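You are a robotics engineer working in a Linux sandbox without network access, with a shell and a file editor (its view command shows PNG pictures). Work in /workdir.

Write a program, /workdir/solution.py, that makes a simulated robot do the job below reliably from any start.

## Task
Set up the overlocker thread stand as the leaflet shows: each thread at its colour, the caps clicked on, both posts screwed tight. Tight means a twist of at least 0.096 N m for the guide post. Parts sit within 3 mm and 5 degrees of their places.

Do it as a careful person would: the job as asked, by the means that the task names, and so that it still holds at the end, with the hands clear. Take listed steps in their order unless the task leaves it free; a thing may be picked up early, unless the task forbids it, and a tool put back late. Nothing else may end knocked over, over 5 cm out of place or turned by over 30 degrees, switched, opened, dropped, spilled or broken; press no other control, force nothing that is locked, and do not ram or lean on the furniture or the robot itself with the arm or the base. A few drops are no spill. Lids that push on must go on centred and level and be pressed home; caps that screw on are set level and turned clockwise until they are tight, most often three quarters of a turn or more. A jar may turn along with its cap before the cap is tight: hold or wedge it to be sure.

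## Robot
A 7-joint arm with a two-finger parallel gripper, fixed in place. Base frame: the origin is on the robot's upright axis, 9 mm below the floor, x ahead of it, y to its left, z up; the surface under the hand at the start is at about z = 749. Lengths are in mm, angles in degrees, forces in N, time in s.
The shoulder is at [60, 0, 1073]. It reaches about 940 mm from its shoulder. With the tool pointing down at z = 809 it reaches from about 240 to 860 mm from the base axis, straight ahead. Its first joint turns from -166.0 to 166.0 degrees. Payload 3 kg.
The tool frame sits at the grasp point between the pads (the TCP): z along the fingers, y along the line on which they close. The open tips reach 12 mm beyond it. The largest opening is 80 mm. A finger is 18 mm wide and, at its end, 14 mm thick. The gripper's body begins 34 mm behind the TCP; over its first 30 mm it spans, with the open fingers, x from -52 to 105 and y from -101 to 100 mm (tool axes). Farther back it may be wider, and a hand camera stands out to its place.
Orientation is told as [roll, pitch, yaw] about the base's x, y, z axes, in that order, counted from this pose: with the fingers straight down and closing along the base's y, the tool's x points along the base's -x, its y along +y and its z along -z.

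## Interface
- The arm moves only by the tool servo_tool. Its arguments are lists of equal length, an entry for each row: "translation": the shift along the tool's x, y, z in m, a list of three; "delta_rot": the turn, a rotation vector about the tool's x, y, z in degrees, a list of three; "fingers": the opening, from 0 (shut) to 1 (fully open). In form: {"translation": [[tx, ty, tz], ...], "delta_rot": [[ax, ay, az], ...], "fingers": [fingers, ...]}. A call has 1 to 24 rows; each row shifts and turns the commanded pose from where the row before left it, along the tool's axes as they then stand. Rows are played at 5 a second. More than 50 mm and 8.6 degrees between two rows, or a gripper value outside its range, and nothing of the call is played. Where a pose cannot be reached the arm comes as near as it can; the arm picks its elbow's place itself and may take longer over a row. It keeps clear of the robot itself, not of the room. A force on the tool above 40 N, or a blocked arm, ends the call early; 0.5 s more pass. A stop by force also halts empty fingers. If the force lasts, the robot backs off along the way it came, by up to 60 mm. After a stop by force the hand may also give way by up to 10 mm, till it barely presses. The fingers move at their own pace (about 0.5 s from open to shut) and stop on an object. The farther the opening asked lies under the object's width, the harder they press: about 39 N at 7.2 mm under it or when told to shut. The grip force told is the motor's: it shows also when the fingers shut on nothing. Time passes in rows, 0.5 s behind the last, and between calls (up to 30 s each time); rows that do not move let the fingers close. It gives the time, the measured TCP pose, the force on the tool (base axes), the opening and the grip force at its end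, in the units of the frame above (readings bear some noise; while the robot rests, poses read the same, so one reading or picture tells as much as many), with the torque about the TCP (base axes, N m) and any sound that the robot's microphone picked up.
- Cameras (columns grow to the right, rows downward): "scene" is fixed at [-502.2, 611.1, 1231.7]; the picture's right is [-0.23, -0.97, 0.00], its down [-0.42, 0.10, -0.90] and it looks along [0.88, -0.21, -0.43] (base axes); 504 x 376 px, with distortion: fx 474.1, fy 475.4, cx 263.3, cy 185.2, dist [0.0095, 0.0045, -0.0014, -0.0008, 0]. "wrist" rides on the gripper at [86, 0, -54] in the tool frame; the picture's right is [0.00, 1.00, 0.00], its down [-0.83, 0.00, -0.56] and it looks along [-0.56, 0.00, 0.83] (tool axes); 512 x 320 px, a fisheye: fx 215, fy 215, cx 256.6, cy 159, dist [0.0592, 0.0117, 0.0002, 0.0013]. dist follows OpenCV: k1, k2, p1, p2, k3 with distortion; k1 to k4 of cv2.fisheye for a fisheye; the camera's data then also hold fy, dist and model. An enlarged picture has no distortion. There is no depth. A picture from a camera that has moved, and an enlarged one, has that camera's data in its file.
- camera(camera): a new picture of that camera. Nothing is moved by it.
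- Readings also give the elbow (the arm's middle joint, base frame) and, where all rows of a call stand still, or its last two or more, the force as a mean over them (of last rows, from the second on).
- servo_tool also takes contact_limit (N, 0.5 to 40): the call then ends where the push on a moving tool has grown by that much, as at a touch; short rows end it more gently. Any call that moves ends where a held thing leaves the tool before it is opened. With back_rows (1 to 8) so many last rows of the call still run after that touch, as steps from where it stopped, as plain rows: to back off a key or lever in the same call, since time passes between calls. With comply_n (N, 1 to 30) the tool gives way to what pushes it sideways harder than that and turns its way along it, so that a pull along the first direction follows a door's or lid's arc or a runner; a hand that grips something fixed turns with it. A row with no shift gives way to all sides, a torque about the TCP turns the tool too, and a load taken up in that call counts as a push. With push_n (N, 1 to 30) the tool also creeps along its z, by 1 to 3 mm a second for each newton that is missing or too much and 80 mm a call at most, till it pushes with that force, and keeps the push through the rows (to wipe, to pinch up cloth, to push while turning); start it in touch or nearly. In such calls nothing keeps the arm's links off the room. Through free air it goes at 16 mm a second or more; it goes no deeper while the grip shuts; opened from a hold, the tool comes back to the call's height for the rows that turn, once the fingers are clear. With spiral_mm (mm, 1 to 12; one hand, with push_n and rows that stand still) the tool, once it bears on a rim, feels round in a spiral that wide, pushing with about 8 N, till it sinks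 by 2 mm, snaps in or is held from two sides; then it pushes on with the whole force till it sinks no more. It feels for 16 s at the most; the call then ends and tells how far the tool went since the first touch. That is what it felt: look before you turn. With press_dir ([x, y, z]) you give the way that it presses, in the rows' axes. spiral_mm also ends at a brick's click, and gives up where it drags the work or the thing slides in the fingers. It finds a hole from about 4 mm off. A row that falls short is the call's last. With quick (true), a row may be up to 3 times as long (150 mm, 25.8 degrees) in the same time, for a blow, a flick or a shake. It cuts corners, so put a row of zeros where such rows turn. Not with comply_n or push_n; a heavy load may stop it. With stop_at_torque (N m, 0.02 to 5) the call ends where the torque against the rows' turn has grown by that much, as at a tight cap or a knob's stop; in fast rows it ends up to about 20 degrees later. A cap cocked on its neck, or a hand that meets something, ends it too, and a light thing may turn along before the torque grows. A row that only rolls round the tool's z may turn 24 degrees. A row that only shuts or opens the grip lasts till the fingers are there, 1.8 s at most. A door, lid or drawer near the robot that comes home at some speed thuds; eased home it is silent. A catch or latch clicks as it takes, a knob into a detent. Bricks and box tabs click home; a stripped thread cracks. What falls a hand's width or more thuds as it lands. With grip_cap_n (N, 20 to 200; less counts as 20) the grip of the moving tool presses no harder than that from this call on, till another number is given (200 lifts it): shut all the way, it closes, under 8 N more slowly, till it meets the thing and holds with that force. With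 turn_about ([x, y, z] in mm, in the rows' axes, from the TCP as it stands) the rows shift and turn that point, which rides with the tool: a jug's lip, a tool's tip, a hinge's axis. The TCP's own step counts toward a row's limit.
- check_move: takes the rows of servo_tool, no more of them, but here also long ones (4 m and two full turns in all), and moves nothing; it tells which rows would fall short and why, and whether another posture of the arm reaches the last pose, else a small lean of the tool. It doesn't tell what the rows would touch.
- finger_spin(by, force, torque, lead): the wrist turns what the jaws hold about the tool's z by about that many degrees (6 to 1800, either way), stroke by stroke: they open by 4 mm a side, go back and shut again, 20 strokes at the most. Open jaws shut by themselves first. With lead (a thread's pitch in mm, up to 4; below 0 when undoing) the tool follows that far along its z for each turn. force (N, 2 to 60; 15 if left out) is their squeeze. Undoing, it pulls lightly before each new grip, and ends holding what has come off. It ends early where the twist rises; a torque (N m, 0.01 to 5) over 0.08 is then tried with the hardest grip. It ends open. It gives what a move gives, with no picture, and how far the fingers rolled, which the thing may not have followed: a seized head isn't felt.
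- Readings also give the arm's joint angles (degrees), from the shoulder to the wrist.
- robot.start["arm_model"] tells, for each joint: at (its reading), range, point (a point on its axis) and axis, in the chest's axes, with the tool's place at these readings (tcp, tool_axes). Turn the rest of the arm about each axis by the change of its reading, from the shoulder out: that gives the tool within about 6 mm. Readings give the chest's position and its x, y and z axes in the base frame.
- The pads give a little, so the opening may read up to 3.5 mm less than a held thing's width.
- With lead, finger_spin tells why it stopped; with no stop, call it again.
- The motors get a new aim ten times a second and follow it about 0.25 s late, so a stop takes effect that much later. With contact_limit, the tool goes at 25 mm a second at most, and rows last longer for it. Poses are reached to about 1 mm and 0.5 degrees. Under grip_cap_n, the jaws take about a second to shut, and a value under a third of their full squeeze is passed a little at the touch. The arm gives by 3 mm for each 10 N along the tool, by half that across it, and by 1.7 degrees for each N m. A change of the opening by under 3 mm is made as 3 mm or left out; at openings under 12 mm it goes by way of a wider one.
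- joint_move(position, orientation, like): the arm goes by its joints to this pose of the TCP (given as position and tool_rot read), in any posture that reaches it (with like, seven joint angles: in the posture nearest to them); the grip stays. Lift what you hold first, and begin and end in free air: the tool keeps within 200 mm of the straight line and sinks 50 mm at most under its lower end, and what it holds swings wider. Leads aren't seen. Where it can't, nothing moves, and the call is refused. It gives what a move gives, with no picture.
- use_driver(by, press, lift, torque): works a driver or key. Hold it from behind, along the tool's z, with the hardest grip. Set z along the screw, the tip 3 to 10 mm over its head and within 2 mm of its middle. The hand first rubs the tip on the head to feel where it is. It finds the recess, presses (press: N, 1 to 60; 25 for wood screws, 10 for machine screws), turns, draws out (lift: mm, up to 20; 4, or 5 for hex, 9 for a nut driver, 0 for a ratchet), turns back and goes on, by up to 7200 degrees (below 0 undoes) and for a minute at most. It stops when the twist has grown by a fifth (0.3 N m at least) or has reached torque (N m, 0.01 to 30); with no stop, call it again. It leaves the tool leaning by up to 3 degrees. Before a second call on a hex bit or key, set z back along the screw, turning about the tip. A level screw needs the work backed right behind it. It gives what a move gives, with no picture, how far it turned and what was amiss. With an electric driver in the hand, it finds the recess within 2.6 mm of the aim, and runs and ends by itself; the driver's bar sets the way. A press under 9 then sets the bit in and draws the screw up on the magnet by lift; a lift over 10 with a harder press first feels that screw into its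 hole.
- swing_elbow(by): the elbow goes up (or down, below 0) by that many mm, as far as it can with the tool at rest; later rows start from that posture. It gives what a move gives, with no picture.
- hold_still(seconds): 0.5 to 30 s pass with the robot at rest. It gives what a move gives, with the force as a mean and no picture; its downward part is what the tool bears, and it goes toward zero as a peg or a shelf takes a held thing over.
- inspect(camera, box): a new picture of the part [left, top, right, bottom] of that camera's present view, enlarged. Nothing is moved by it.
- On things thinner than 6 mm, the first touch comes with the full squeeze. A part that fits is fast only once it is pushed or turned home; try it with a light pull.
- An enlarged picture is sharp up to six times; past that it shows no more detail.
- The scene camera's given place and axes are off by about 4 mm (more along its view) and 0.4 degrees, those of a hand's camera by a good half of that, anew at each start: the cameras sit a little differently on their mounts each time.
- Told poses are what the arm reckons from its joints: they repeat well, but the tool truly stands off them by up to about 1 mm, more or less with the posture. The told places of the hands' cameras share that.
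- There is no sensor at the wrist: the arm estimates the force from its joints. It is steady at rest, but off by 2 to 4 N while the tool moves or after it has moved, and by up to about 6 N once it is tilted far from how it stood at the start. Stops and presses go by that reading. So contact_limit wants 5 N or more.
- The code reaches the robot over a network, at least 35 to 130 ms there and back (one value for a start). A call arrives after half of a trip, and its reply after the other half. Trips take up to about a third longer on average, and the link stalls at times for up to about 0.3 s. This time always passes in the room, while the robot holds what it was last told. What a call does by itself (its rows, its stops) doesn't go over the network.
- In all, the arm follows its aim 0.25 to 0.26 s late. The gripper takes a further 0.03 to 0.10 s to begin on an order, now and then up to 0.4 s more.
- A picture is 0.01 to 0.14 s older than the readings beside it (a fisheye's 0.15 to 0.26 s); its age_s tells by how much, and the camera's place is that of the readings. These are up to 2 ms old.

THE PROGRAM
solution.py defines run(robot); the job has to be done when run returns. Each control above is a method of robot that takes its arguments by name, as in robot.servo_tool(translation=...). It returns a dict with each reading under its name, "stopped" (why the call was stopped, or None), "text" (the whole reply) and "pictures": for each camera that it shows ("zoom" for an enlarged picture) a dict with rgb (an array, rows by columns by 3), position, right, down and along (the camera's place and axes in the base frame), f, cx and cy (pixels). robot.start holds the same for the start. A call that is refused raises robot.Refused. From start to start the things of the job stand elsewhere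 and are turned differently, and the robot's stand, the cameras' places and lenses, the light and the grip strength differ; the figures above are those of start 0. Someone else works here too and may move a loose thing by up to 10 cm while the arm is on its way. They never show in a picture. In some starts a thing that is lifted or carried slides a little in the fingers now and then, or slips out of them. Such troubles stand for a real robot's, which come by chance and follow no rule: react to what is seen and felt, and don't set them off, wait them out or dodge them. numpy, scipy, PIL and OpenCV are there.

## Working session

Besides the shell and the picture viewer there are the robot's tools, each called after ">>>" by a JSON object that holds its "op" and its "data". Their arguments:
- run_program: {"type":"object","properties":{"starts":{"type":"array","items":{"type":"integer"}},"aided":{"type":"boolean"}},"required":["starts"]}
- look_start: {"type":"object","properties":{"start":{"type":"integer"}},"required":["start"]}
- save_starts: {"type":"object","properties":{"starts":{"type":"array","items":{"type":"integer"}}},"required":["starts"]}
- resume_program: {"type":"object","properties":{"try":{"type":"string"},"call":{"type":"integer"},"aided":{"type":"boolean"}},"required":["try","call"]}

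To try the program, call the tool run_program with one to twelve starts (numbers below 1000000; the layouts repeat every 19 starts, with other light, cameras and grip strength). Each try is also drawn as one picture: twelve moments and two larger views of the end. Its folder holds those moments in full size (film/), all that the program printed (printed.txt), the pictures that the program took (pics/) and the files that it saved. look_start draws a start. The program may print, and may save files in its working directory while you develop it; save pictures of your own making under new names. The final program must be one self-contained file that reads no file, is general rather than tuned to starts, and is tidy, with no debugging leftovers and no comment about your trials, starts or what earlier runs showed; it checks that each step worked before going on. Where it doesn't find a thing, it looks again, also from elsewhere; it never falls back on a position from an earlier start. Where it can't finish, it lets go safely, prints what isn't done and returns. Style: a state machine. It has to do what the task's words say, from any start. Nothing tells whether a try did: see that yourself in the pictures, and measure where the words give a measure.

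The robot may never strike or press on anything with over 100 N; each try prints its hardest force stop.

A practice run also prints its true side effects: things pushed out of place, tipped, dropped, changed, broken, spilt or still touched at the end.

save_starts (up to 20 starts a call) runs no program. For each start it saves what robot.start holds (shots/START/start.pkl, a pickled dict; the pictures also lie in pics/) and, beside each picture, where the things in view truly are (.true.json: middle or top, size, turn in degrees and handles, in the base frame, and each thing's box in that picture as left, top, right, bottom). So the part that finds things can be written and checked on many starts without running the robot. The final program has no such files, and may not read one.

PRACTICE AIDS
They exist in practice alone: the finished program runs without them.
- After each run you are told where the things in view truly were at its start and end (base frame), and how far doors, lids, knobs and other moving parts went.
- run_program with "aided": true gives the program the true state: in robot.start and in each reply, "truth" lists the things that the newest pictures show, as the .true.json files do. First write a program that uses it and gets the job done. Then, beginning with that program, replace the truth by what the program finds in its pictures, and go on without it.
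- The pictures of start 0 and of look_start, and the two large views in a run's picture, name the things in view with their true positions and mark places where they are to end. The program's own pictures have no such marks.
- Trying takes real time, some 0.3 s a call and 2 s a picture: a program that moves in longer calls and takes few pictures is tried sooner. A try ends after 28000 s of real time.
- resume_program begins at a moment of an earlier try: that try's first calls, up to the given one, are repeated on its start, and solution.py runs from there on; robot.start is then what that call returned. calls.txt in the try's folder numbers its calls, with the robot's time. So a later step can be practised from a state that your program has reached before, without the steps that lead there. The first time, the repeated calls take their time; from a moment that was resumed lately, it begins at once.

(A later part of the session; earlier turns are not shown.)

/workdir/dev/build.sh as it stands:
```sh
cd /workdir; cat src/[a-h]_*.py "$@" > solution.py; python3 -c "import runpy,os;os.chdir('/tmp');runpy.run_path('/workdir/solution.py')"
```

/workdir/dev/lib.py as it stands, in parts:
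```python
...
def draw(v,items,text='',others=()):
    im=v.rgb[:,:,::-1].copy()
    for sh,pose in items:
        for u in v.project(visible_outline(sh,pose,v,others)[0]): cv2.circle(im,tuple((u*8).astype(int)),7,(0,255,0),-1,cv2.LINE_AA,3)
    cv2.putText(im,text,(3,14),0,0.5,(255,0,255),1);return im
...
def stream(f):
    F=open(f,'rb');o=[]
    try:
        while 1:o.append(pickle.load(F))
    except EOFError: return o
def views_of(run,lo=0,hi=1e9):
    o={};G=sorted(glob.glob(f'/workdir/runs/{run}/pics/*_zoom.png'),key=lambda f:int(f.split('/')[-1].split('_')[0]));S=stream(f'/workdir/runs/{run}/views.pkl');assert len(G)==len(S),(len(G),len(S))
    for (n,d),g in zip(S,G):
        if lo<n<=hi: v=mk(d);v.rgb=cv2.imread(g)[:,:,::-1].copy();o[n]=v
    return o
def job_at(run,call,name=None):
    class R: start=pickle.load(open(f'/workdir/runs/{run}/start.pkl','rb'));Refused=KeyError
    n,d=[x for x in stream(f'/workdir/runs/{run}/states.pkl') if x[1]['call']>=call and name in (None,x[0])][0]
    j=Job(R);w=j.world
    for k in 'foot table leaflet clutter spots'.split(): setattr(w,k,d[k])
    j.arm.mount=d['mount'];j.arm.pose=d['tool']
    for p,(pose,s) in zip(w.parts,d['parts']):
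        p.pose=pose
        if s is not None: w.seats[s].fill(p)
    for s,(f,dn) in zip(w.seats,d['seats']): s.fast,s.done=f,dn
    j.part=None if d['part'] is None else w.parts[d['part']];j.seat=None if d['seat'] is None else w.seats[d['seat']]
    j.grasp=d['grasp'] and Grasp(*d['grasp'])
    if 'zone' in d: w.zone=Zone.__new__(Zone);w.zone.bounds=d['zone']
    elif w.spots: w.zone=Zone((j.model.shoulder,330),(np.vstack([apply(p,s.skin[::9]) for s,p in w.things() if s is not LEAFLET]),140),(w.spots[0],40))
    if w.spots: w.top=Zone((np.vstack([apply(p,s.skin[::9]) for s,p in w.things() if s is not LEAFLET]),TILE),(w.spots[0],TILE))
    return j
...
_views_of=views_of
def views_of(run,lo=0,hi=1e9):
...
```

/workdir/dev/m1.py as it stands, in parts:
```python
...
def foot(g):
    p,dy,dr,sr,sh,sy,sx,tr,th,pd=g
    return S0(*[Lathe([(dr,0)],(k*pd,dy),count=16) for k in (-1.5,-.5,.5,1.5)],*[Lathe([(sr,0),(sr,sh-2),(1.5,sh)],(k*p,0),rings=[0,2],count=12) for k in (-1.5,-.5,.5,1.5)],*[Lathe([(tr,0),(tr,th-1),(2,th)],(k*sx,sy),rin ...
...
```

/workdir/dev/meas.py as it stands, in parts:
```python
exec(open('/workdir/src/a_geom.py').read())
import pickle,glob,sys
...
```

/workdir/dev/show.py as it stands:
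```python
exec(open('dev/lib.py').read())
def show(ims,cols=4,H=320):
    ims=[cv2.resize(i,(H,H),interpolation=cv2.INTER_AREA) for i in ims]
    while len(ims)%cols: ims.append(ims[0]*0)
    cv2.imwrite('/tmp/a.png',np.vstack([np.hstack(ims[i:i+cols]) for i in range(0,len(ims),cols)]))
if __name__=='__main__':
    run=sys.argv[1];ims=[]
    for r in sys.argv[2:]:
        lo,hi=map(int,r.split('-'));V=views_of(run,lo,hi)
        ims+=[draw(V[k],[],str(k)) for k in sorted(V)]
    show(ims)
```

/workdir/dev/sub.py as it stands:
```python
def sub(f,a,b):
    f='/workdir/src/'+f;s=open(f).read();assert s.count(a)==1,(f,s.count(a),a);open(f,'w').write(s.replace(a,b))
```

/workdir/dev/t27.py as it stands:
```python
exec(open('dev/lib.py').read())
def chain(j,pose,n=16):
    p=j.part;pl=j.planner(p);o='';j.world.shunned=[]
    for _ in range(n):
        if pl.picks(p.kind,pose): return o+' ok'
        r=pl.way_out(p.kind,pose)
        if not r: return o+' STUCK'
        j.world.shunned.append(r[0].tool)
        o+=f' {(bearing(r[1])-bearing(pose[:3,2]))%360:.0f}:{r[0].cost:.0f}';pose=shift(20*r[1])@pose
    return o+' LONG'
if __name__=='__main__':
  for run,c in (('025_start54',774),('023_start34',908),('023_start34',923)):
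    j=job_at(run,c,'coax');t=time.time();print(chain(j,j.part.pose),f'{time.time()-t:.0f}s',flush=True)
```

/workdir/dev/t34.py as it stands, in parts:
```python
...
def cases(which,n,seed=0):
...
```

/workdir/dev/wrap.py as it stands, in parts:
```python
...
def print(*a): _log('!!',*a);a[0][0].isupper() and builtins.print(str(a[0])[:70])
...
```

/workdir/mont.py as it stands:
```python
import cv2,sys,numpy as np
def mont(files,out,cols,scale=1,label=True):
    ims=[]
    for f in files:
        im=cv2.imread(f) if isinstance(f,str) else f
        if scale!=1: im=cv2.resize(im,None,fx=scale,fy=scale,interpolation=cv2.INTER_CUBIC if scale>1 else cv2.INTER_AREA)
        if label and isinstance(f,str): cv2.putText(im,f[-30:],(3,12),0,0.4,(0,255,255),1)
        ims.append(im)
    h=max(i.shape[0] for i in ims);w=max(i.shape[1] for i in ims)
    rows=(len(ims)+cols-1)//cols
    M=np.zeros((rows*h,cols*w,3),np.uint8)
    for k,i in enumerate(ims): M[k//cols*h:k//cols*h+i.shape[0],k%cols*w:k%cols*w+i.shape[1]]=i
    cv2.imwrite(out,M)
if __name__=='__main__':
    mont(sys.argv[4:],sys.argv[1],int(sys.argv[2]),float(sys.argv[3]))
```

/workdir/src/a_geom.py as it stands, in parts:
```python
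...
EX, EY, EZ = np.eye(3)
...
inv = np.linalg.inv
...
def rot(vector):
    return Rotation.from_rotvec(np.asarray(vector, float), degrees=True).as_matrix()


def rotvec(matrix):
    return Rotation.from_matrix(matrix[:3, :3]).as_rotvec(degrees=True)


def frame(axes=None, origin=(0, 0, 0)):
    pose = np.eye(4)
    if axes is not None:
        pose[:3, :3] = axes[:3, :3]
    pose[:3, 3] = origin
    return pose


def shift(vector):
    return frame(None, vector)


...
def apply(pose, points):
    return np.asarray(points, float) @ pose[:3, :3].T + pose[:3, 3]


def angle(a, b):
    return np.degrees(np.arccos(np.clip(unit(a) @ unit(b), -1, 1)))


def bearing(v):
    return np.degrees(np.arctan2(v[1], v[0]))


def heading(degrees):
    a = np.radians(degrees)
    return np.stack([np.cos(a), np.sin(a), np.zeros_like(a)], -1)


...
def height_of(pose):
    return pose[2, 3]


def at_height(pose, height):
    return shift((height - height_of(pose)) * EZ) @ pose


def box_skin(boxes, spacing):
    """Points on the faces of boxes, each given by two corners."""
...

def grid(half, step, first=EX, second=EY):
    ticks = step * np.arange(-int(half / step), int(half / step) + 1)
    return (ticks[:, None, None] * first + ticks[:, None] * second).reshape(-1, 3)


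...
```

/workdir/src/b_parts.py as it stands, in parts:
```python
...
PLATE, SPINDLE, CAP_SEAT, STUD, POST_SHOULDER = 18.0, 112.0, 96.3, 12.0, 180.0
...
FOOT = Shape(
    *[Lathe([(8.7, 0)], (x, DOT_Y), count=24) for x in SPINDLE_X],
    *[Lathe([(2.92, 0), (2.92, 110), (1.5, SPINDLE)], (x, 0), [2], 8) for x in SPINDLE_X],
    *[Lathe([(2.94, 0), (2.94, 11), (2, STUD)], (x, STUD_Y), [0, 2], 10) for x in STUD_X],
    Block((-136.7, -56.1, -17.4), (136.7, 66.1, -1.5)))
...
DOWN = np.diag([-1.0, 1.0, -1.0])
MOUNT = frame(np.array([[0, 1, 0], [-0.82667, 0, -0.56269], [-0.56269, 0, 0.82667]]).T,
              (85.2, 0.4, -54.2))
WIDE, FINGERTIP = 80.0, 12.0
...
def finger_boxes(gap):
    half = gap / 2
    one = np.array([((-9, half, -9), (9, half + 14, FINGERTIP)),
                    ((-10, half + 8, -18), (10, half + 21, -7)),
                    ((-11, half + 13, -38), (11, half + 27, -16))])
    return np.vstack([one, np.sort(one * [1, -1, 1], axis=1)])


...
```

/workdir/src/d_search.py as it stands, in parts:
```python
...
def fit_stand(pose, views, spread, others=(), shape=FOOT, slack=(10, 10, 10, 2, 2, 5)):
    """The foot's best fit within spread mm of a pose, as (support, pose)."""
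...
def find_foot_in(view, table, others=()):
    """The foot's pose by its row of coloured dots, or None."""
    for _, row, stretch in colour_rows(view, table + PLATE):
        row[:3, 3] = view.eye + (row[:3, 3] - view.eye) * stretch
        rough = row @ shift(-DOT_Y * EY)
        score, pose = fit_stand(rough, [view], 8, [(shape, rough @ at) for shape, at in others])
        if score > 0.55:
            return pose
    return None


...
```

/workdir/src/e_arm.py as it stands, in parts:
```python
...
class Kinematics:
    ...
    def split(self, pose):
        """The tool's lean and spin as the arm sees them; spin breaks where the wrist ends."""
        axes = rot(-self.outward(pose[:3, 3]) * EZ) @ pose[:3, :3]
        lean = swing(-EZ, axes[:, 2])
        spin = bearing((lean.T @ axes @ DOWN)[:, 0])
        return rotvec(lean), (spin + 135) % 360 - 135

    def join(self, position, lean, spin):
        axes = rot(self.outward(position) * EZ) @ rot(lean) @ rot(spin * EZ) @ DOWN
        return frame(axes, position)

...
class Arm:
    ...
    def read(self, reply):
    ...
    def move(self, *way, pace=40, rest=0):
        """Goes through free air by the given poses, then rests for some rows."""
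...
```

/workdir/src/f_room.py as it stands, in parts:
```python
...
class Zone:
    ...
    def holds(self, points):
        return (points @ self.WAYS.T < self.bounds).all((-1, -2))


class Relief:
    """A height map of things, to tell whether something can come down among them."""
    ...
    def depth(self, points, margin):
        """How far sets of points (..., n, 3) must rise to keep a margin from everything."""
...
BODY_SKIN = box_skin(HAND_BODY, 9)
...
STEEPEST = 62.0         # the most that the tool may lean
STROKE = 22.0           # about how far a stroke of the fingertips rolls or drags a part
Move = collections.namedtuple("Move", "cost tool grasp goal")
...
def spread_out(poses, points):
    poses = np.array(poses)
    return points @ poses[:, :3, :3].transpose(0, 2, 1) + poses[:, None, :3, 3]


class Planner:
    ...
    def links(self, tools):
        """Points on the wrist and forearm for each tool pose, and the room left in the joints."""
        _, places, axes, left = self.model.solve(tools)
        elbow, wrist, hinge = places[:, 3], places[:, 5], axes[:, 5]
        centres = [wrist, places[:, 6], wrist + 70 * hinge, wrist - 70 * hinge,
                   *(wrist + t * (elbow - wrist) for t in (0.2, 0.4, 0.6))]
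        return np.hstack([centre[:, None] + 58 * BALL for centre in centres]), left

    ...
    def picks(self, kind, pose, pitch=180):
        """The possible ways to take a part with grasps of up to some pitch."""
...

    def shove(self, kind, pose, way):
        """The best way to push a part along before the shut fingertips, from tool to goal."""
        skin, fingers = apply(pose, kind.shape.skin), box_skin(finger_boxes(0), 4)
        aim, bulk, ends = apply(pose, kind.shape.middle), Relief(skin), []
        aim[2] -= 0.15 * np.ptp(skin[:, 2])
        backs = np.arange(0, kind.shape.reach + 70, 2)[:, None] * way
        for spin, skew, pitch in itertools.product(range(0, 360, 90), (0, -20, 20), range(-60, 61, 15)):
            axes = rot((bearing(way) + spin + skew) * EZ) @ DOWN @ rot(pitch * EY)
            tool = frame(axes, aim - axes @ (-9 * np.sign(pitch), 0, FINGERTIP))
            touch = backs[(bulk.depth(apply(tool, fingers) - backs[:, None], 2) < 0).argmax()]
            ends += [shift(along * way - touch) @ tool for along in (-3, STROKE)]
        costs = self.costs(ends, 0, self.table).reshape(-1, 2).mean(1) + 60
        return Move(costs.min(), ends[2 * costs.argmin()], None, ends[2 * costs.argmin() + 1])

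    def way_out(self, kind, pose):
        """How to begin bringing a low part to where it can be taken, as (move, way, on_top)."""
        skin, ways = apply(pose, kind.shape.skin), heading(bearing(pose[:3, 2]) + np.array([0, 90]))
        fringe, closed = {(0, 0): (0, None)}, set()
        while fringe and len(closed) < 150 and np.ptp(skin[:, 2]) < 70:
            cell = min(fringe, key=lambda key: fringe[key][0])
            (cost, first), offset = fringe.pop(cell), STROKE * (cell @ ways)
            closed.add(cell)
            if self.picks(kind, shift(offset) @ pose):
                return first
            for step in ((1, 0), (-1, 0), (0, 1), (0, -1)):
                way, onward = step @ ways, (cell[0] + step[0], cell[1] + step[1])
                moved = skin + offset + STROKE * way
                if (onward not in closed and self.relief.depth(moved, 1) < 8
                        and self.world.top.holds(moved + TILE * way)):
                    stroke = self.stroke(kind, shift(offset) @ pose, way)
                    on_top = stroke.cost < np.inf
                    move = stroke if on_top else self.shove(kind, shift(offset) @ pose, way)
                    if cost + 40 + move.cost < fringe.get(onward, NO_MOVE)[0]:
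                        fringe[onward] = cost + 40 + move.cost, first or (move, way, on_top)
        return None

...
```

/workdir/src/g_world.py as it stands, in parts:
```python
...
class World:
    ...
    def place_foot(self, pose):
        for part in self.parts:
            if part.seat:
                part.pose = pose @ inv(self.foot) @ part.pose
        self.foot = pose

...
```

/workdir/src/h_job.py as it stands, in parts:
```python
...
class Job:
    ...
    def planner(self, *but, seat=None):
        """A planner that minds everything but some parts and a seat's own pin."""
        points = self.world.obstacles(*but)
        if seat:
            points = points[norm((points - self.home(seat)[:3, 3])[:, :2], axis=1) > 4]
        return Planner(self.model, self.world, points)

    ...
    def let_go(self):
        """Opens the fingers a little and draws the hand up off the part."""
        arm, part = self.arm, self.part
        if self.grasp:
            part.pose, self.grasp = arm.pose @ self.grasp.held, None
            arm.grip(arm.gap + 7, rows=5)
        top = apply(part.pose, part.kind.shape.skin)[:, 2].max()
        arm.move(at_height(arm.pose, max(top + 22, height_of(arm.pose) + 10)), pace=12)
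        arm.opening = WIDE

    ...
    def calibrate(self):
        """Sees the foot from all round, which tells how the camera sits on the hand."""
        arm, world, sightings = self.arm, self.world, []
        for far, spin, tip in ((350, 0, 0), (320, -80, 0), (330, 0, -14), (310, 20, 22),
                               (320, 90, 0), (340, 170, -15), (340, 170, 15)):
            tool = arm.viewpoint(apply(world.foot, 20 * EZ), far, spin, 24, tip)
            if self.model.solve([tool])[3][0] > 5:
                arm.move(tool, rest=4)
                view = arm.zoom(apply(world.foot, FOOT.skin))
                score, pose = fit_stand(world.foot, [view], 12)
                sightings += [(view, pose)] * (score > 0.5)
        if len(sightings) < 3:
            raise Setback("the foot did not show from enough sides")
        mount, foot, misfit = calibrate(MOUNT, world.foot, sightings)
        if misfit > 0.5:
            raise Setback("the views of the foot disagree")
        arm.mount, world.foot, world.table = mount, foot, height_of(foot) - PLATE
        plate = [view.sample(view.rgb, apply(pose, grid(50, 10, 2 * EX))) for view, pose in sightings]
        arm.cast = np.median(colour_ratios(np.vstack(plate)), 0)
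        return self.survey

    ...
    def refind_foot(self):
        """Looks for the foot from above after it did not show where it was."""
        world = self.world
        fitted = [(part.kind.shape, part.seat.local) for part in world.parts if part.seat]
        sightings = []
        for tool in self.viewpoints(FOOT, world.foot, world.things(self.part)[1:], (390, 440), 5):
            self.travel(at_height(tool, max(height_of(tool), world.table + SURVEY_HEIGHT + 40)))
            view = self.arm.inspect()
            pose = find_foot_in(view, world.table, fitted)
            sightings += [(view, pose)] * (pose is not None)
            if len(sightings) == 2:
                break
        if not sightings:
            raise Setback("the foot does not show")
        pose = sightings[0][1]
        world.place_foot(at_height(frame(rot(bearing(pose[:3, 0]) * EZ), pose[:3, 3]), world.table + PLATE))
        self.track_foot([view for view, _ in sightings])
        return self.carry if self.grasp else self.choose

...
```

```bash
cd /workdir && grep -n "foot s\|REFIND" runs/026_start111/trace.txt | head -16; cat > dev/t36.py <<'E'
__name__='x';exec(open('dev/show.py').read())
run='026_start111';j=job_at(run,38,'survey');k=job_at(run,500,'choose');print(j.world.foot,k.world.foot,rotvec(j.world.foot),rotvec(k.world.foot),(inv(MOUNT)@j.arm.mount)[:3,3],rotvec(inv(MOUNT)@j.arm.mount),sep='\n')
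c=job_at(run,24,'calibrate');print(c.world.foot[:3,3],rotvec(c.world.foot))
ims=[]
for n,v in views_of(run,22,38).items():
    s,p=fit_stand(c.world.foot,[v],12);print(n,round(s,2),p[:3,3],rotvec(p));ims.append(draw(v,[(FOOT,p)],f'{n} {s:.2f}'))
show(ims,4,400)
E
python3 dev/t36.py
```

```text
25:   foot s0.65 [-0.3  0.9  0.8] 0.13
55:   foot s0.59 [-0.  -0.8  1.2] 0.05
85:   foot s0.60 [-0.8 -0.1  0.1] 0.18
127:   foot s0.59 [ 0.1  1.  -0.1] -0.66
149:   foot s0.48 [0. 0. 0.] -0.00
150:REFIND_FOOT c278 t425 r507 centring cone 0 
151:   foot s0.89 [-0.  -0.2 -1.2] 0.01
154:   foot s0.91 [-1.1 -0.2  0.4] -0.14
163:   foot s0.89 [0.8 0.  0.4] 0.13
173:   foot s0.90 [-0.9  0.  -0.3] -0.01
182:   foot s0.87 [0.9 0.4 0.3] 0.01
193:   foot s0.93 [ 0.8 -0.5 -0.5] -0.05
202:   foot s0.82 [-0.1  0.4  0.4] 0.05
212:   foot s0.79 [ 0.1 -0.6 -0.4] -0.05
221:   foot s0.88 [-0.3  0.5  0.6] 0.04
231:   foot s0.89 [-0.6 -0.1 -0.5] -0.02
[[  0.57  -0.82   0.04 399.23]
 [  0.82   0.57  -0.02 502.61]
 [ -0.     0.05   1.   763.31]
 [  0.     0.     0.     1.  ]]
[[  0.57  -0.82  -0.   399.05]
 [  0.82   0.57  -0.   503.47]
 [  0.     0.     1.   762.83]
 [  0.     0.     0.     1.  ]]
[ 2.5   1.6  55.46]
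[ 0.01 -0.01 55.55]
[-2.63  1.24  1.36]
[ 0.12  0.12 -0.05]
[397.06 503.21 766.3 ] [ 3.04  1.95 55.54]
24 0.96 [397.11 503.04 766.96] [ 3.57  2.31 55.55]
26 0.56 [396.64 502.57 769.01] [ 2.79  2.52 55.36]
28 0.91 [398.98 505.26 762.98] [ 0.1   0.06 55.47]
30 0.54 [396.57 502.52 767.14] [ 3.01  2.1  55.31]
32 0.59 [397.77 502.27 764.11] [ 2.62  1.39 55.43]
34 0.95 [398.77 500.93 763.27] [ 0.04 -0.12 55.44]
36 0.53 [401.31 501.93 763.48] [ 2.64  1.99 55.11]
38 0.57 [401.51 501.9  764.  ] [ 2.73  1.65 55.43]
```

View /tmp/a.png

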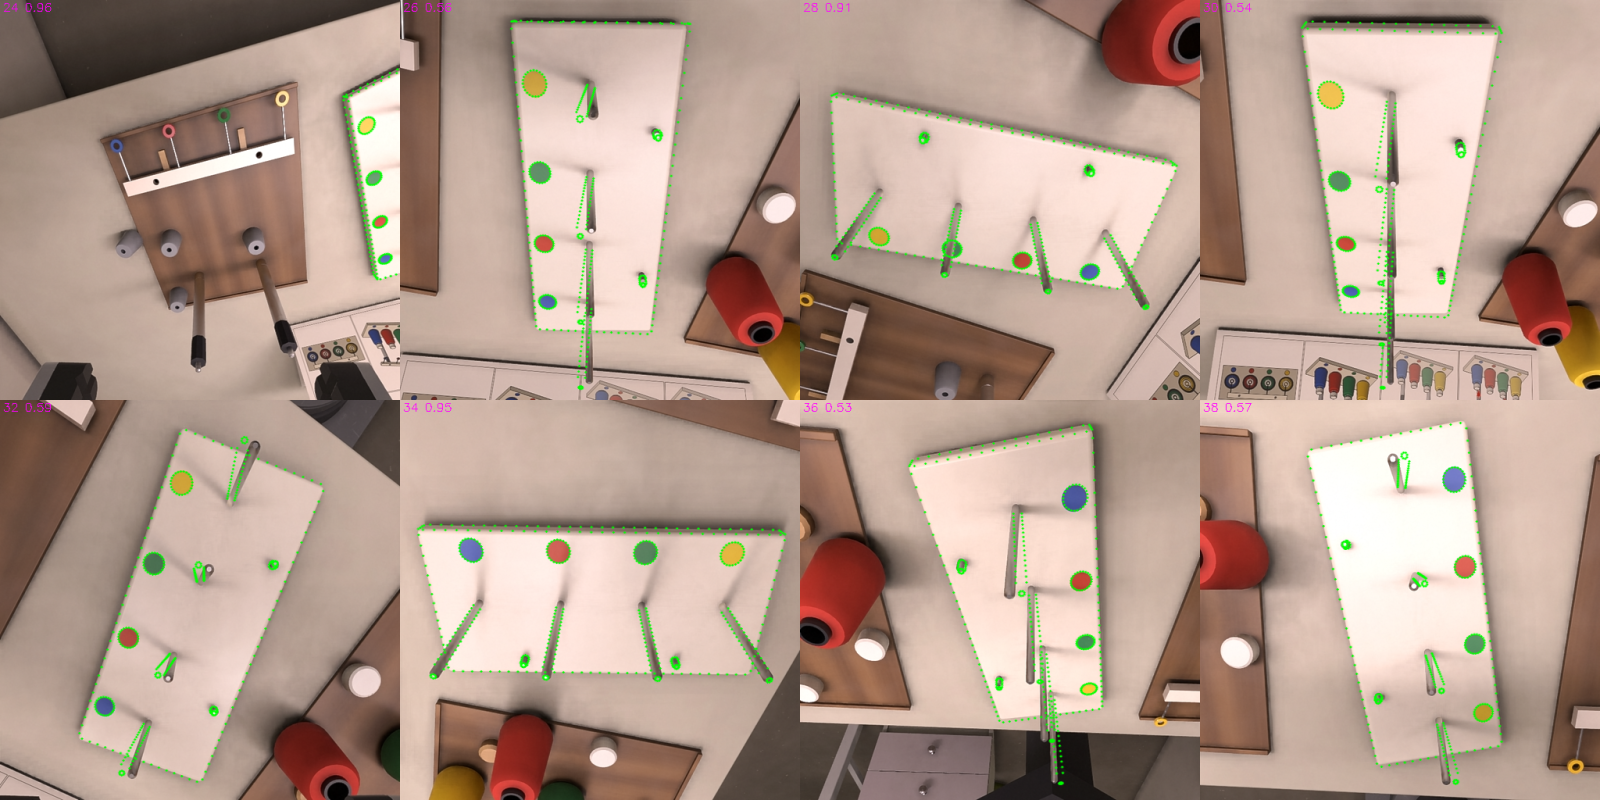

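```bash
cd /workdir && sed -n 1,92p src/a_geom.py && python3 - <<'E'
exec(open('dev/sub.py').read())
sub('a_geom.py','''def grid(half''','''def levelled(pose):
    return frame(rot(bearing(pose[:3, 0]) * EZ), pose[:3, 3])


def grid(half''')
sub('d_search.py','''        if score > 0.55:
            return pose
''','''        if score > 0.55:
            return levelled(pose)
''')
sub('h_job.py','''        pose = sightings[0][1]
        world.place_foot(at_height(frame(rot(bearing(pose[:3, 0]) * EZ), pose[:3, 3]), world.table + PLATE))
''','''        world.place_foot(at_height(sightings[0][1], world.table + PLATE))
''')
sub('h_job.py','''        arm, world, sightings = self.arm, self.world, []
''','''        arm, world, fits = self.arm, self.world, []
''')
sub('h_job.py','''                score, pose = fit_stand(world.foot, [view], 12)
                sightings += [(view, pose)] * (score > 0.5)
''','''                fits.append((view, *fit_stand(world.foot, [view], 12)))
        least = 0.8 * max([0.7] + [score for _, score, _ in fits])
        sightings = [(view, pose) for view, score, pose in fits if score > least]
''')
sub('h_job.py','''        if misfit > 0.5:
''','''        if misfit > 0.5 or angle(foot[:3, 2], EZ) > 1:
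''')
E
cat > dev/t37.py <<'E'
# calibration regression
exec(open('dev/lib.py').read())
for run in sorted(r.split('/')[-2] for r in glob.glob('runs/0*/views.pkl') if r.split('/')[-2][:3] in sys.argv[1:]):
    S=stream(f'runs/{run}/states.pkl');i=[n for n,d in S].index('calibrate');f=levelled(S[i][1]['foot'])
    fits=[(v,*fit_stand(f,[v],12)) for v in _views_of(run,S[i][1]['call'],S[i+1][1]['call']).values()]
    least=0.8*max([0.7]+[s for _,s,_ in fits]);m,foot,mis=calibrate(MOUNT,f,[(v,p) for v,s,p in fits if s>least])
    print(run,np.array([s for _,s,_ in fits]),f'mis {mis:.2f} tilt {angle(foot[:3,2],EZ):.2f}',(foot-f)[:3,3],flush=True)
E
python3 dev/t37.py 018 019 023 025 026
```

```text
"""Sets up an overlocker thread stand: centring cones, threads, caps, posts, guide bar.

Parts are found by fitting their outlines to enlarged pictures of the wrist camera.
Poses are 4 x 4 matrices in the base frame; lengths are in mm, angles in degrees.
"""
import collections
import contextlib
import copy
import itertools
import re

import cv2
import numpy as np
from scipy.optimize import least_squares
from scipy.spatial import cKDTree
from scipy.spatial.transform import Rotation

# ---------------------------------------------------------------- geometry

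EX, EY, EZ = np.eye(3)
norm = np.linalg.norm
inv = np.linalg.inv


def unit(v):
    return v / np.maximum(norm(v, axis=-1, keepdims=True), 1e-9)


def rot(vector):
    return Rotation.from_rotvec(np.asarray(vector, float), degrees=True).as_matrix()


def rotvec(matrix):
    return Rotation.from_matrix(matrix[:3, :3]).as_rotvec(degrees=True)


def frame(axes=None, origin=(0, 0, 0)):
    pose = np.eye(4)
    if axes is not None:
        pose[:3, :3] = axes[:3, :3]
    pose[:3, 3] = origin
    return pose


def shift(vector):
    return frame(None, vector)


def turn(vector):
    return frame(rot(vector))


def apply(pose, points):
    return np.asarray(points, float) @ pose[:3, :3].T + pose[:3, 3]


def angle(a, b):
    return np.degrees(np.arccos(np.clip(unit(a) @ unit(b), -1, 1)))


def bearing(v):
    return np.degrees(np.arctan2(v[1], v[0]))


def heading(degrees):
    a = np.radians(degrees)
    return np.stack([np.cos(a), np.sin(a), np.zeros_like(a)], -1)


def swing(a, b):
    """The smallest rotation that takes direction a to direction b."""
    axis = np.cross(a, b)
    return rot(unit(axis if norm(axis) > 1e-9 else EX) * angle(a, b))


def apart(a, b):
    """How unlike two poses are, a degree counting as 2 mm."""
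    return norm((b - a)[:3, 3]) + 2 * norm(rotvec(inv(a) @ b))


def height_of(pose):
    return pose[2, 3]


def at_height(pose, height):
    return shift((height - height_of(pose)) * EZ) @ pose


def box_skin(boxes, spacing):
    """Points on the faces of boxes, each given by two corners."""
    skins = []
    for low, high in np.array(boxes, float):
018_start24 [0.94 0.87 0.86 0.96 0.95 0.87 0.95] mis 0.12 tilt 0.08 [-0.31  0.46 -3.72]
018_start25 [0.92 0.87 0.81 0.97 0.93 0.84 0.93] mis 0.16 tilt 0.05 [-0.79 -0.46  1.2 ]
018_start26 [0.94 0.92 0.81 0.95 0.94 0.87 0.93] mis 0.11 tilt 0.12 [ 1.4  -2.4   1.08]
018_start46 [0.89 0.92 0.9  0.97 0.96 0.86 0.92] mis 0.10 tilt 0.07 [ 1.83 -1.61 -0.52]
018_start48 [0.86 0.91 0.87 0.94 0.97 0.87 0.93] mis 0.10 tilt 0.13 [ 1.31  1.76 -1.82]
019_start11 [0.87 0.92 0.9  0.95 0.94 0.84 0.94] mis 0.09 tilt 0.12 [-2.07  3.41  1.11]
019_start13 [0.85 0.93 0.91 0.96 0.94 0.87 0.93] mis 0.13 tilt 0.04 [-1.79 -0.54 -0.8 ]
019_start31 [0.86 0.85 0.86 0.94 0.92 0.86 0.91] mis 0.08 tilt 0.03 [3.5  0.4  2.24]
019_start33 [0.9  0.92 0.77 0.98 0.93 0.96] mis 0.09 tilt 0.06 [-4.96  0.12  1.24]
019_start9 [0.93 0.89 0.82 0.93 0.95] mis 0.11 tilt 0.03 [ 1.65  3.24 -1.96]
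023_start20 [0.89 0.89 0.87 0.95 0.94 0.82 0.95] mis 0.07 tilt 0.01 [-1.11 -1.68  2.3 ]
023_start23 [0.88 0.8  0.79 0.94 0.96 0.82 0.93] mis 0.14 tilt 0.08 [0.42 2.73 1.81]
023_start34 [0.91 0.91 0.8  0.97 0.94 0.97] mis 0.13 tilt 0.04 [-1.29 -2.64  4.72]
023_start35 [0.88 0.88 0.87 0.95 0.95 0.87 0.94] mis 0.07 tilt 0.04 [-0.6  -0.75 -3.85]
023_start37 [0.92 0.88 0.76 0.99 0.95 0.74 0.96] mis 0.07 tilt 0.09 [-0.19  0.75  0.49]
025_start38 [0.88 0.91 0.86 0.95 0.95 0.86 0.93] mis 0.07 tilt 0.01 [-3.45 -4.1   4.46]
025_start41 [0.85 0.88 0.88 0.9  0.92 0.83 0.92] mis 0.13 tilt 0.10 [ 1.34  1.82 -1.21]
025_start50 [0.92 0.9  0.88 0.94 0.94 0.86 0.95] mis 0.09 tilt 0.07 [1.04 1.78 2.83]
025_start54 [0.86 0.89 0.87 0.94 0.94 0.88 0.92] mis 0.15 tilt 0.14 [-2.81 -0.98 -2.69]
025_start59 [0.88 0.9  0.88 0.93 0.92 0.93] mis 0.08 tilt 0.12 [ 0.96  0.84 -0.93]
026_start102 [0.92 0.86 0.77 0.95 0.93 0.87 0.93] mis 0.08 tilt 0.18 [-0.93  0.57 -3.72]
026_start104 [0.94 0.9  0.8  0.93 0.94] mis 0.06 tilt 0.13 [-1.13 -0.29  0.03]
026_start107 [0.92 0.94 0.9  0.97 0.94 0.88 0.94] mis 0.09 tilt 0.13 [1.39 1.57 0.03]
026_start109 [0.9  0.91 0.77 0.99 0.95 0.98] mis 0.05 tilt 0.08 [-2.86 -1.49  0.34]
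026_start111 [0.89 0.9  0.88 0.95 0.95 0.85 0.94] mis 0.15 tilt 0.09 [ 1.78 -0.02 -4.43]
026_start112 [0.9  0.91 0.97 0.94 0.84 0.93] mis 0.12 tilt 0.20 [-1.2  -1.14  1.3 ]
```

```bash
cd /workdir && cat > dev/t35.py <<'E'
__name__='x';exec(open('dev/t27.py').read())
def why(pl,tools,gap):
    tools=np.array(tools);lean=np.degrees(np.arccos(np.clip(-tools[:,2,2],-1,1)))
    F=spread_out(tools,box_skin(finger_boxes(gap),4));B=spread_out(tools,BODY_SKIN)
    P,room=pl.links(np.vstack([tools,shift(110*EZ)@tools]));P=P[:len(tools)];room=room.reshape(2,-1)
    return dict(fing=pl.relief.depth(F,1)<=0,body=pl.relief.depth(B,4)<=0,low=B[...,2].min(1)>pl.table+15,room=room[0]>3,room2=room[1]>3,linklow=P[...,2].min(1)>pl.table+25,zone=pl.zone.holds(P[:,::3])&pl.zone.holds(B),links=pl.relief.depth(P,8)<=0)
if len(sys.argv)==1:
  j=job_at('026_start109',165,'coax');p=j.part;pl=j.planner(p);w=j.world
  T=[];c=pl.costs;pl.costs=lambda t,*a:(T.append(np.array(t)),c(t,*a))[1]
  for a in (90,270):
    way=heading(bearing(p.pose[:3,2])+a);pl.shove(p.kind,p.pose,way);W=why(pl,T[-1],0);W={k:v.reshape(-1,2).all(1) for k,v in W.items()}
    print(a,{k:int(v.sum()) for k,v in W.items()})
    for n,o in enumerate(itertools.product(range(0, 360, 90), (0, -20, 20), range(-60, 61, 15))):
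        bad=[k for k in W if not W[k][n]]
        if W['body'][n]: print(o,bad,apply(inv(w.foot),T[-1][2*n][:3,3]))
E
python3 dev/t35.py
```

```text
90 {'fing': 64, 'body': 3, 'low': 84, 'room': 78, 'room2': 82, 'linklow': 106, 'zone': 108, 'links': 16}
(180, 0, 30) [] [-73.99 -44.26  23.72]
(180, 0, 45) [] [-73.99 -44.17  23.68]
(180, 0, 60) [] [-73.99 -41.95  22.62]
270 {'fing': 40, 'body': 0, 'low': 84, 'room': 72, 'room2': 75, 'linklow': 106, 'zone': 108, 'links': 0}
```

```bash
cd /workdir && python3 - <<'E'
exec(open('dev/sub.py').read())
sub('f_room.py','''        for spin, skew, pitch in itertools.product(range(0, 360, 90), (0, -20, 20), range(-60, 61, 15)):
            axes = rot((bearing(way) + spin + skew) * EZ) @ DOWN @ rot(pitch * EY)
            tool = frame(axes, aim - axes @ (-9 * np.sign(pitch), 0, FINGERTIP))
''','''        for spin, pitch, (skew, side) in itertools.product(
                range(0, 360, 90), range(-60, 61, 15), ((0, 0), (0, -8), (0, 8), (-20, 0), (20, 0))):
            axes = rot((bearing(way) + spin + skew) * EZ) @ DOWN @ rot(pitch * EY)
            tool = frame(axes, aim - axes @ (-9 * np.sign(pitch), side, FINGERTIP))
''')
E
cat > dev/t38.py <<'E'
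import sys;A=sys.argv;sys.argv=A[:1]+['x']
exec(open('dev/t34.py').read());exec(open('dev/t35.py').read())
j=job_at('026_start109',165,'coax');t=time.time();print(chain(j,j.part.pose),time.time()-t)
want=[l.split('[')[1].split(']')[0] for l in open('/tmp/o'+A[1]) if 'STUCK' in l and '[' in l]
for run,j,pose,loc,tip in cases(int(A[1]),int(A[2])):
    if str(loc.round())[1:-1] not in want: continue
    p=j.part;pl=j.planner(p);T=[];c=pl.costs;pl.costs=lambda t,g,f:(T.append((np.array(t),g,f)),c(t,g,f))[1];pl.picks(p.kind,pose);pl.costs=c
    C=collections.Counter()
    for t,g,f in T:
        W=why(pl,t,g);W['lean']=-t[:,2,2]>np.cos(np.radians(STEEPEST));W['roll']=np.abs(t[:,2,1])<0.5;W['floor']=spread_out(t,box_skin(finger_boxes(g),4))[...,2].min(1)>f
        for n in range(len(t)):
            bad=tuple(k for k in W if not W[k][n])
            if len(bad)<2 or bad==('room','room2'): C['+'.join(bad)]+=1
    print(run[-3:],loc.round(),tip,dict(C),chain(j,pose,8),flush=True)
E
(timeout 570 python3 dev/t38.py 0 20 > /tmp/p0 2>&1 &  timeout 570 python3 dev/t38.py 2 25 > /tmp/p2 2>&1; wait); cat /tmp/p0 /tmp/p2
```

```text
 90:94 90:135 180:40 90:108 180:27 180:32 ok 36.89628767967224
104 [57. 13.  0.] 97.0 {}  STUCK
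104 [169. -23. -18.] 97.0 {}  STUCK
104 [-59. -30.   0.] 97.0 {'links': 1}  STUCK
104 [ 47. -11.   0.] 97.0 {}  STUCK
111 [60. 25.  0.] 0.0 {'links': 2}  STUCK
112 [-54.  20.   0.] 97.0 {}  STUCK
 90:94 90:135 180:40 90:108 180:27 180:32 ok 37.31952619552612
104 [-154.  -52.  -18.] 0.0 {}  STUCK
104 [-96. -76. -18.] 90.0 {}  STUCK
104 [ 20. -36.   0.] 90.0 {}  STUCK
104 [ 60. -35.   0.] 0.0 {}  STUCK
104 [ 43. -42.   0.] 180.0 {}  STUCK
104 [-80. -89. -18.] 180.0 {}  STUCK
104 [-161.  -55.  -18.] 180.0 {}  STUCK
104 [-117.  -49.    0.] 180.0 {}  STUCK
104 [-95. -42.   0.] 0.0 {}  STUCK
104 [-81. -48.   0.] 90.0 {}  STUCK
104 [ 30. -50.   0.] 90.0 {'body': 2}  STUCK
104 [ 70. -43.   0.] 90.0 {}  STUCK
111 [-62.  28.   0.] 0.0 {'fing': 13}  STUCK
111 [134.  23.   0.] 90.0 {}  STUCK
111 [132. -24.   0.] 0.0 {}  STUCK
111 [160.  -6. -18.] 90.0 {}  STUCK
111 [152.  33. -18.] 180.0 {}  STUCK
t24 [66. 29.  0.] 90.0 {'fing': 5}  STUCK
t24 [  6. -27.   0.] 90.0 {}  STUCK
t46 [-163.   46.  -18.] 90.0 {'low': 4, 'body': 3, 'room+room2': 4, 'fing': 1}  STUCK
t46 [-81. -48.   0.] 0.0 {'': 14, 'body': 12, 'fing': 8}  ok
t41 [135. -22.   0.] 0.0 {'body': 8, 'fing': 2}  STUCK
```

```bash
cd /workdir && cat dev/resume.txt; echo "026_start109 165 pick 1" > dev/resume.txt; sh dev/build.sh dev/wrap.py dev/resume.py; cat dev/resume.py
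```

```text
023_start34 923 coax 14

# ======== development: take up an earlier try
def run(robot):
    rn,call,name,stop=open('/workdir/dev/resume.txt').read().split()
    now=dict(robot.start);old=pickle.load(open(f'/workdir/runs/{rn}/start.pkl','rb'));pickle.dump(old,open('start.pkl','wb'))
    F=open(f'/workdir/runs/{rn}/states.pkl','rb')
    while 1:
        n,d=pickle.load(F)
        if d['call']>=int(call):break
    R=_R(robot);R.start=old;j=Job(R);w=j.world;j.arm.read(now);_N[0]=int(call)
    for k in 'foot table leaflet clutter spots'.split(): setattr(w,k,d[k])
    j.arm.mount=d['mount'];j.arm.cast=d.get('cast')
    for p,(pose,s) in zip(w.parts,d['parts']):
        p.pose=pose
        if pose is None: p.hint=d['tool'][:3,3]
        if s is not None: w.seats[s].fill(p)
    for s,(f,dn) in zip(w.seats,d['seats']): s.fast,s.done=f,dn
    j.part=None if d['part'] is None else w.parts[d['part']];j.seat=None if d['seat'] is None else w.seats[d['seat']]
    j.grasp=d['grasp'] and Grasp(*d['grasp']);j.origin=j.arm.pose
    if j.grasp: j.arm.opening=0
    w.zone=Zone.__new__(Zone);w.zone.bounds=d['zone']
    w.top=Zone((np.vstack([apply(p,s.skin[::9]) for s,p in w.things() if s is not LEAFLET]),TILE),(w.spots[0],TILE))
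    j.find_foot=getattr(j,name);ch=j.choose
    def choose():
        if sum(s.done for s in w.seats)>=int(stop): return None
        return ch()
    j.choose=choose
    try: j.run()
    except Exception: _log(traceback.format_exc());raise
```

>>> {"op": "resume_program", "data": {"try": "026_start109", "call": 165}}

```text
start 109: the program ran to its end; ended at 649 s after 175 calls; force stops 1, the hardest at 40 N; side effects: none; picture: runs/027_start109/film.png
truly, at the start (base frame, mm): thread stand foot middle [663.0, 240.0, 813.0], turned -80.0 degrees; grey centring cone middle [674.0, 6.0, 772.0], turned -171.0 degrees; overlocker cone middle [572.0, 559.0, 802.0], turned -75.0 degrees; grey centring cone middle [659.0, -101.0, 772.0], turned 118.0 degrees; overlocker cone middle [515.0, 425.0, 802.0], turned -53.0 degrees; grey centring cone middle [747.0, -152.0, 772.0], turned 82.0 degrees; overlocker cone middle [626.0, 434.0, 802.0], turned 65.0 degrees; grey centring cone middle [653.0, -198.0, 769.0], turned -25.0 degrees; overlocker cone middle [539.0, 629.0, 802.0], turned -96.0 degrees; thread guide bar middle [551.0, -85.0, 768.0], turned -75.0 degrees; white spindle cap middle [458.0, 631.0, 762.0], turned 77.0 degrees; white spindle cap middle [394.0, 573.0, 764.0], turned 113.0 degrees; white spindle cap middle [457.0, 489.0, 764.0], turned -75.0 degrees; white spindle cap middle [407.0, 397.0, 764.0], turned 73.0 degrees; guide post middle [720.0, 11.0, 850.0], turned -75.0 degrees; guide post middle [745.0, -86.0, 850.0], turned -75.0 degrees
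truly, at the end (base frame, mm): thread stand foot middle [663.0, 240.0, 813.0], turned -80.0 degrees; grey centring cone middle [674.0, 6.0, 772.0], turned -171.0 degrees; overlocker cone middle [572.0, 559.0, 802.0], turned -75.0 degrees; grey centring cone middle [654.0, 313.0, 779.0], turned -12.0 degrees; overlocker cone middle [515.0, 425.0, 802.0], turned -53.0 degrees; grey centring cone middle [747.0, -152.0, 772.0], turned 82.0 degrees; overlocker cone middle [626.0, 434.0, 802.0], turned 65.0 degrees; grey centring cone middle [653.0, -198.0, 769.0], turned -25.0 degrees; overlocker cone middle [539.0, 629.0, 802.0], turned -96.0 degrees; thread guide bar middle [551.0, -85.0, 768.0], turned -75.0 degrees; white spindle cap middle [458.0, 631.0, 762.0], turned 77.0 degrees; white spindle cap middle [394.0, 573.0, 764.0], turned 113.0 degrees; white spindle cap middle [457.0, 489.0, 764.0], turned -75.0 degrees; white spindle cap middle [407.0, 397.0, 764.0], turned 73.0 degrees; guide post middle [720.0, 11.0, 850.0], turned -75.0 degrees; guide post middle [745.0, -86.0, 850.0], turned -75.0 degrees
Stopping: too many attempts failed.
Not done: centring cone, centring cone, centring cone, centring cone,
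```

```bash
cd /workdir && grep -v "^CHOOSE\|^PICK\|^MAKE" runs/027_start109/trace.txt | head -30 | cut -c1-170; python3 dev/show.py 027_start109 165-200
```

```text
COAX c165 t319 r173 centring cone 0 
   probe False left [ 0.2  0.9 -0.6] F [ 0.4  0.3 -1.5]
   nudge [0. 0. 6.] 795.5 [ 0.   1.4 -2.5] 
LOOK c172 t345 r197 centring cone 0 
   STOP stopped in row 2: the force on the tool passed its limit at 40 N (the readings are from after the stop); the commanded pose is now the measured one [-0.2  1.  -2.
!! look: stopped in row 2: the force on the tool passed its limit at 40 N (the readings are from after the stop); the commanded pose is now the measured one
RECOVER c174 t348 r200 centring cone 0 
LOOK c177 t354 r204 centring cone 0 
COAX c185 t362 r215 centring cone 0 
!! coax: the hand cannot get at the centring cone
RECOVER c185 t362 r223 centring cone 0 
LOOK c188 t378 r232 centring cone 0 
COAX c196 t388 r244 centring cone 0 
!! coax: the hand cannot get at the centring cone
RECOVER c196 t388 r246 centring cone 0 
LOOK c199 t398 r251 centring cone 0 
COAX c207 t408 r264 centring cone 0 
!! coax: the hand cannot get at the centring cone
RECOVER c207 t408 r265 centring cone 0 
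LOOK c210 t418 r271 centring cone 0 
COAX c218 t428 r283 centring cone 0 
!! coax: the hand cannot get at the centring cone
RECOVER c218 t428 r285 centring cone 0 
LOOK c221 t437 r290 centring cone 0 
COAX c229 t447 r303 centring cone 0 
!! coax: the hand cannot get at the centring cone
RECOVER c229 t447 r304 centring cone 0 
LOOK c232 t456 r310 centring cone 0 
COAX c240 t467 r323 centring cone 0 
!! coax: the hand cannot get at the centring coneTraceback (most recent call last):
  File "/workdir/dev/show.py", line 9, in <module>
    lo,hi=map(int,r.split('-'));V=views_of(run,lo,hi)
                                  ~~~~~~~~^^^^^^^^^^^
  File "<string>", line 54, in views_of
  File "<string>", line 28, in views_of
AssertionError: (61, 60)
```

View /tmp/a.png

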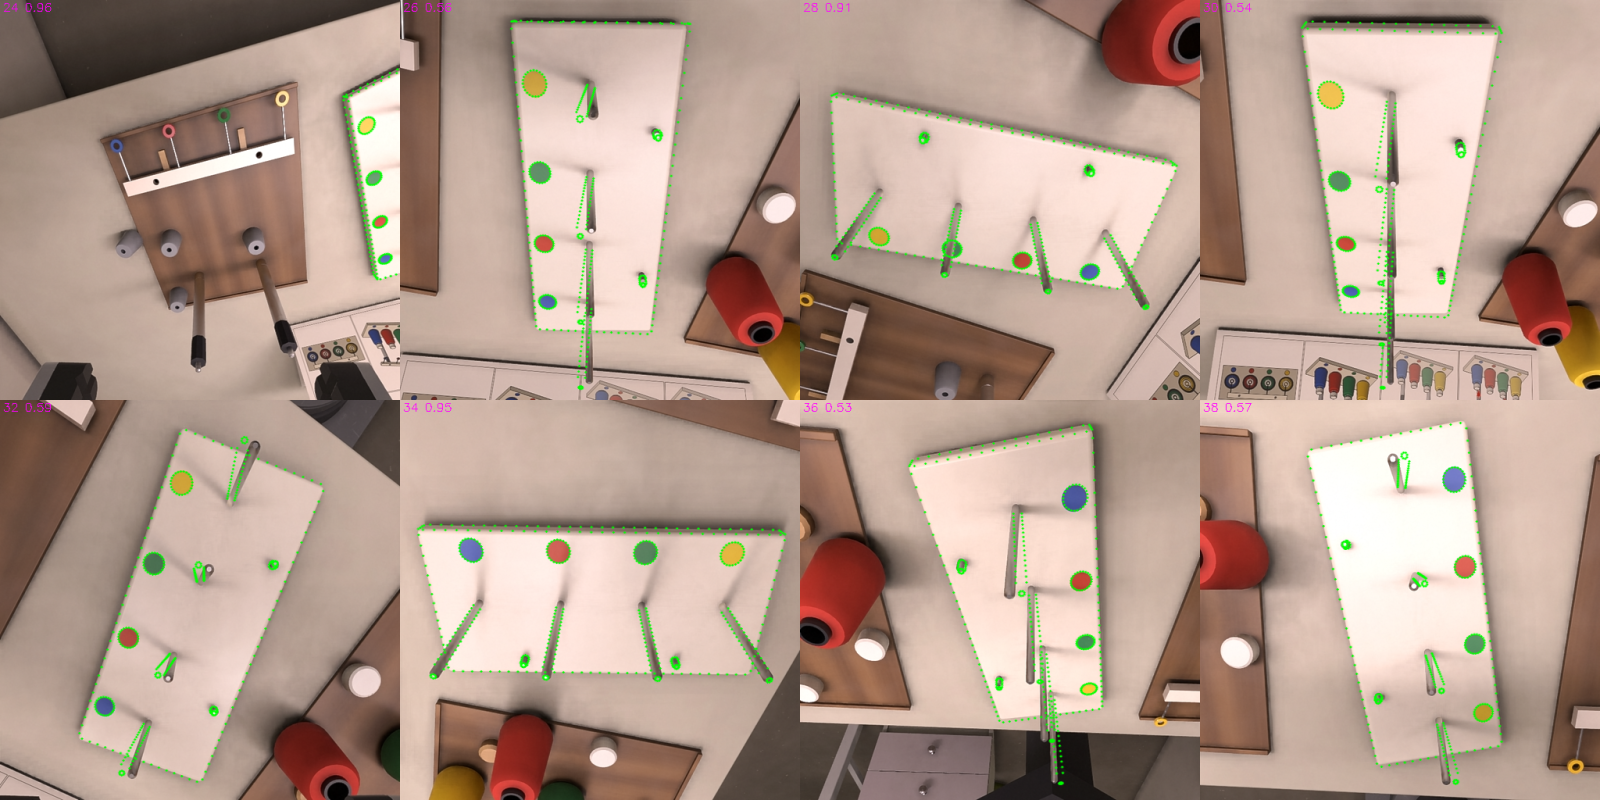

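```bash
cd /workdir && sed -i 's/;assert len(G)==len(S),(len(G),len(S))/;G=G[len(G)-len(S):]/' dev/lib.py && sed -i "s/job_at('026_start109',165,'coax');p=j.part;pl/job_at('027_start109',185,'coax');p=j.part;print(inv(j.world.foot)@p.pose);pl/; s/(0, -20, 20), range(-60, 61, 15))/range(-60, 61, 15), range(5))/; s/if W\['body'\]\[n\]:/if o[:2]==(180,60) or o[:2]==(180,45):/" dev/t35.py && python3 dev/t35.py
```

```text
[[ -0.15   0.03   0.99 -91.01]
 [ -0.64   0.76  -0.12  10.63]
 [ -0.76  -0.65  -0.1   14.85]
 [  0.     0.     0.     1.  ]]
90 {'fing': 78, 'body': 1, 'low': 140, 'room': 121, 'room2': 124, 'linklow': 177, 'zone': 180, 'links': 16}
(180, 45, 0) ['fing', 'body'] [-77.44 -26.38  23.44]
(180, 45, 1) [] [-69.26 -25.36  23.44]
(180, 45, 2) ['fing', 'body'] [-85.39 -25.42  23.44]
(180, 45, 3) ['fing', 'body', 'links'] [-78.39 -28.15  23.44]
(180, 45, 4) ['body', 'room'] [-76.47 -24.36  23.44]
(180, 60, 0) ['body'] [-77.42 -26.16  22.39]
(180, 60, 1) ['body'] [-68.99 -23.15  22.39]
(180, 60, 2) ['fing', 'body'] [-85.12 -23.21  22.38]
(180, 60, 3) ['fing', 'body'] [-79.61 -27.55  22.39]
(180, 60, 4) ['body', 'room', 'room2', 'linklow', 'links'] [-75.13 -24.06  22.38]
270 {'fing': 42, 'body': 1, 'low': 140, 'room': 117, 'room2': 120, 'linklow': 178, 'zone': 180, 'links': 10}
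(180, 45, 0) ['body', 'room', 'room2', 'links'] [-69.01  43.35  23.36]
(180, 45, 1) ['body', 'room', 'room2', 'links'] [-77.19  42.33  23.35]
(180, 45, 2) ['room', 'room2', 'links'] [-61.3   40.4   23.36]
(180, 45, 3) ['body', 'room', 'room2'] [-68.54  41.15  23.36]
(180, 45, 4) ['body', 'room', 'room2', 'links'] [-69.5   45.3   23.35]
(180, 60, 0) ['body', 'room', 'room2', 'links'] [-69.27  41.14  22.3 ]
(180, 60, 1) ['body', 'room', 'room2', 'links'] [-76.97  44.08  22.3 ]
(180, 60, 2) ['body', 'room', 'room2', 'links'] [-61.57  38.19  22.31]
(180, 60, 3) ['body', 'room', 'room2', 'links'] [-67.31  40.54  22.3 ]
(180, 60, 4) ['fing', 'body', 'room', 'room2', 'links'] [-70.6   46.98  22.3 ]
```

```bash
cd /workdir && python3 - <<'E'
exec(open('dev/sub.py').read())
s=open('src/f_room.py').read();a=s.index('    def shove');b=s.index('    def way_out')
sub('f_room.py',s[a:b],'''    def shove(self, kind, pose, way):
        """The best way to push or rake a part along with the shut fingertips, from tool to goal."""
        skin, fingers = apply(pose, kind.shape.skin), box_skin(finger_boxes(0), 4)
        middle, bulk, ends = apply(pose, kind.shape.middle), Relief(skin), []
        backs = np.arange(0, kind.shape.reach + 70, 2)[:, None] * way
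        for spin, pitch, up, (skew, side) in itertools.product(
                range(0, 360, 90), range(-60, 61, 15), (-0.15, 0.3),
                ((0, 0), (0, -8), (0, 8), (-20, 0), (20, 0))):
            axes = rot((bearing(way) + spin + skew) * EZ) @ DOWN @ rot(pitch * EY)
            aim = middle + up * np.ptp(skin[:, 2]) * EZ
            tool = frame(axes, aim - axes @ (-9 * np.sign(pitch), side, FINGERTIP))
            points = apply(tool, fingers)
            points = points[points[:, 2] < skin[:, 2].max() + 3]
            touch = backs[(bulk.depth(points - backs[:, None], 2) < 0).argmax()]
            ends += [shift(along * way - touch) @ tool for along in (-3, STROKE)]
        costs = self.costs(ends, 0, self.table).reshape(-1, 2).mean(1) + 60
        return Move(costs.min(), ends[2 * costs.argmin()], None, ends[2 * costs.argmin() + 1])

''')
sub('f_room.py','''        fringe, closed = {(0, 0): (0, None)}, set()
        while fringe and len(closed) < 150''','''        fringe, closed, first = {(0, 0): (0, None)}, set(), None
        while fringe and len(closed) < 100''')
sub('f_room.py','''first or (move, way, on_top)
        return None''','''first or (move, way, on_top)
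        return first''')
sub('h_job.py','''        top = apply(part.pose, part.kind.shape.skin)[:, 2].max()
        arm.move(at_height(arm.pose, max(top + 22, height_of(arm.pose) + 10)), pace=12)
''','''        swept = np.vstack([box_skin(finger_boxes(gap), 4) for gap in np.linspace(0, WIDE, 4)])
        rise = self.planner().relief.depth(apply(arm.pose, swept), 10)
        arm.move(shift(max(rise, 10) * EZ) @ arm.pose, pace=12)
''')
E
cat > dev/t39.py <<'E'
__name__='x';exec(open('dev/t27.py').read())
for run,c in (('026_start109',165),('027_start109',185),('025_start54',774),('023_start34',908)):
    j=job_at(run,c,'coax');t=time.time();print(chain(j,j.part.pose,8),f'{time.time()-t:.0f}s',flush=True)
E
python3 dev/t39.py; sh dev/build.sh dev/wrap.py dev/resume.py
```

```text
 270:135 270:89 ok 9s
 90:120 180:37 180:130 90:77 180:52 ok 33s
 90:61 180:27 ok 1s
 90:79 180:25 90:55 180:10 90:26 180:10 90:48 ok 98s
```

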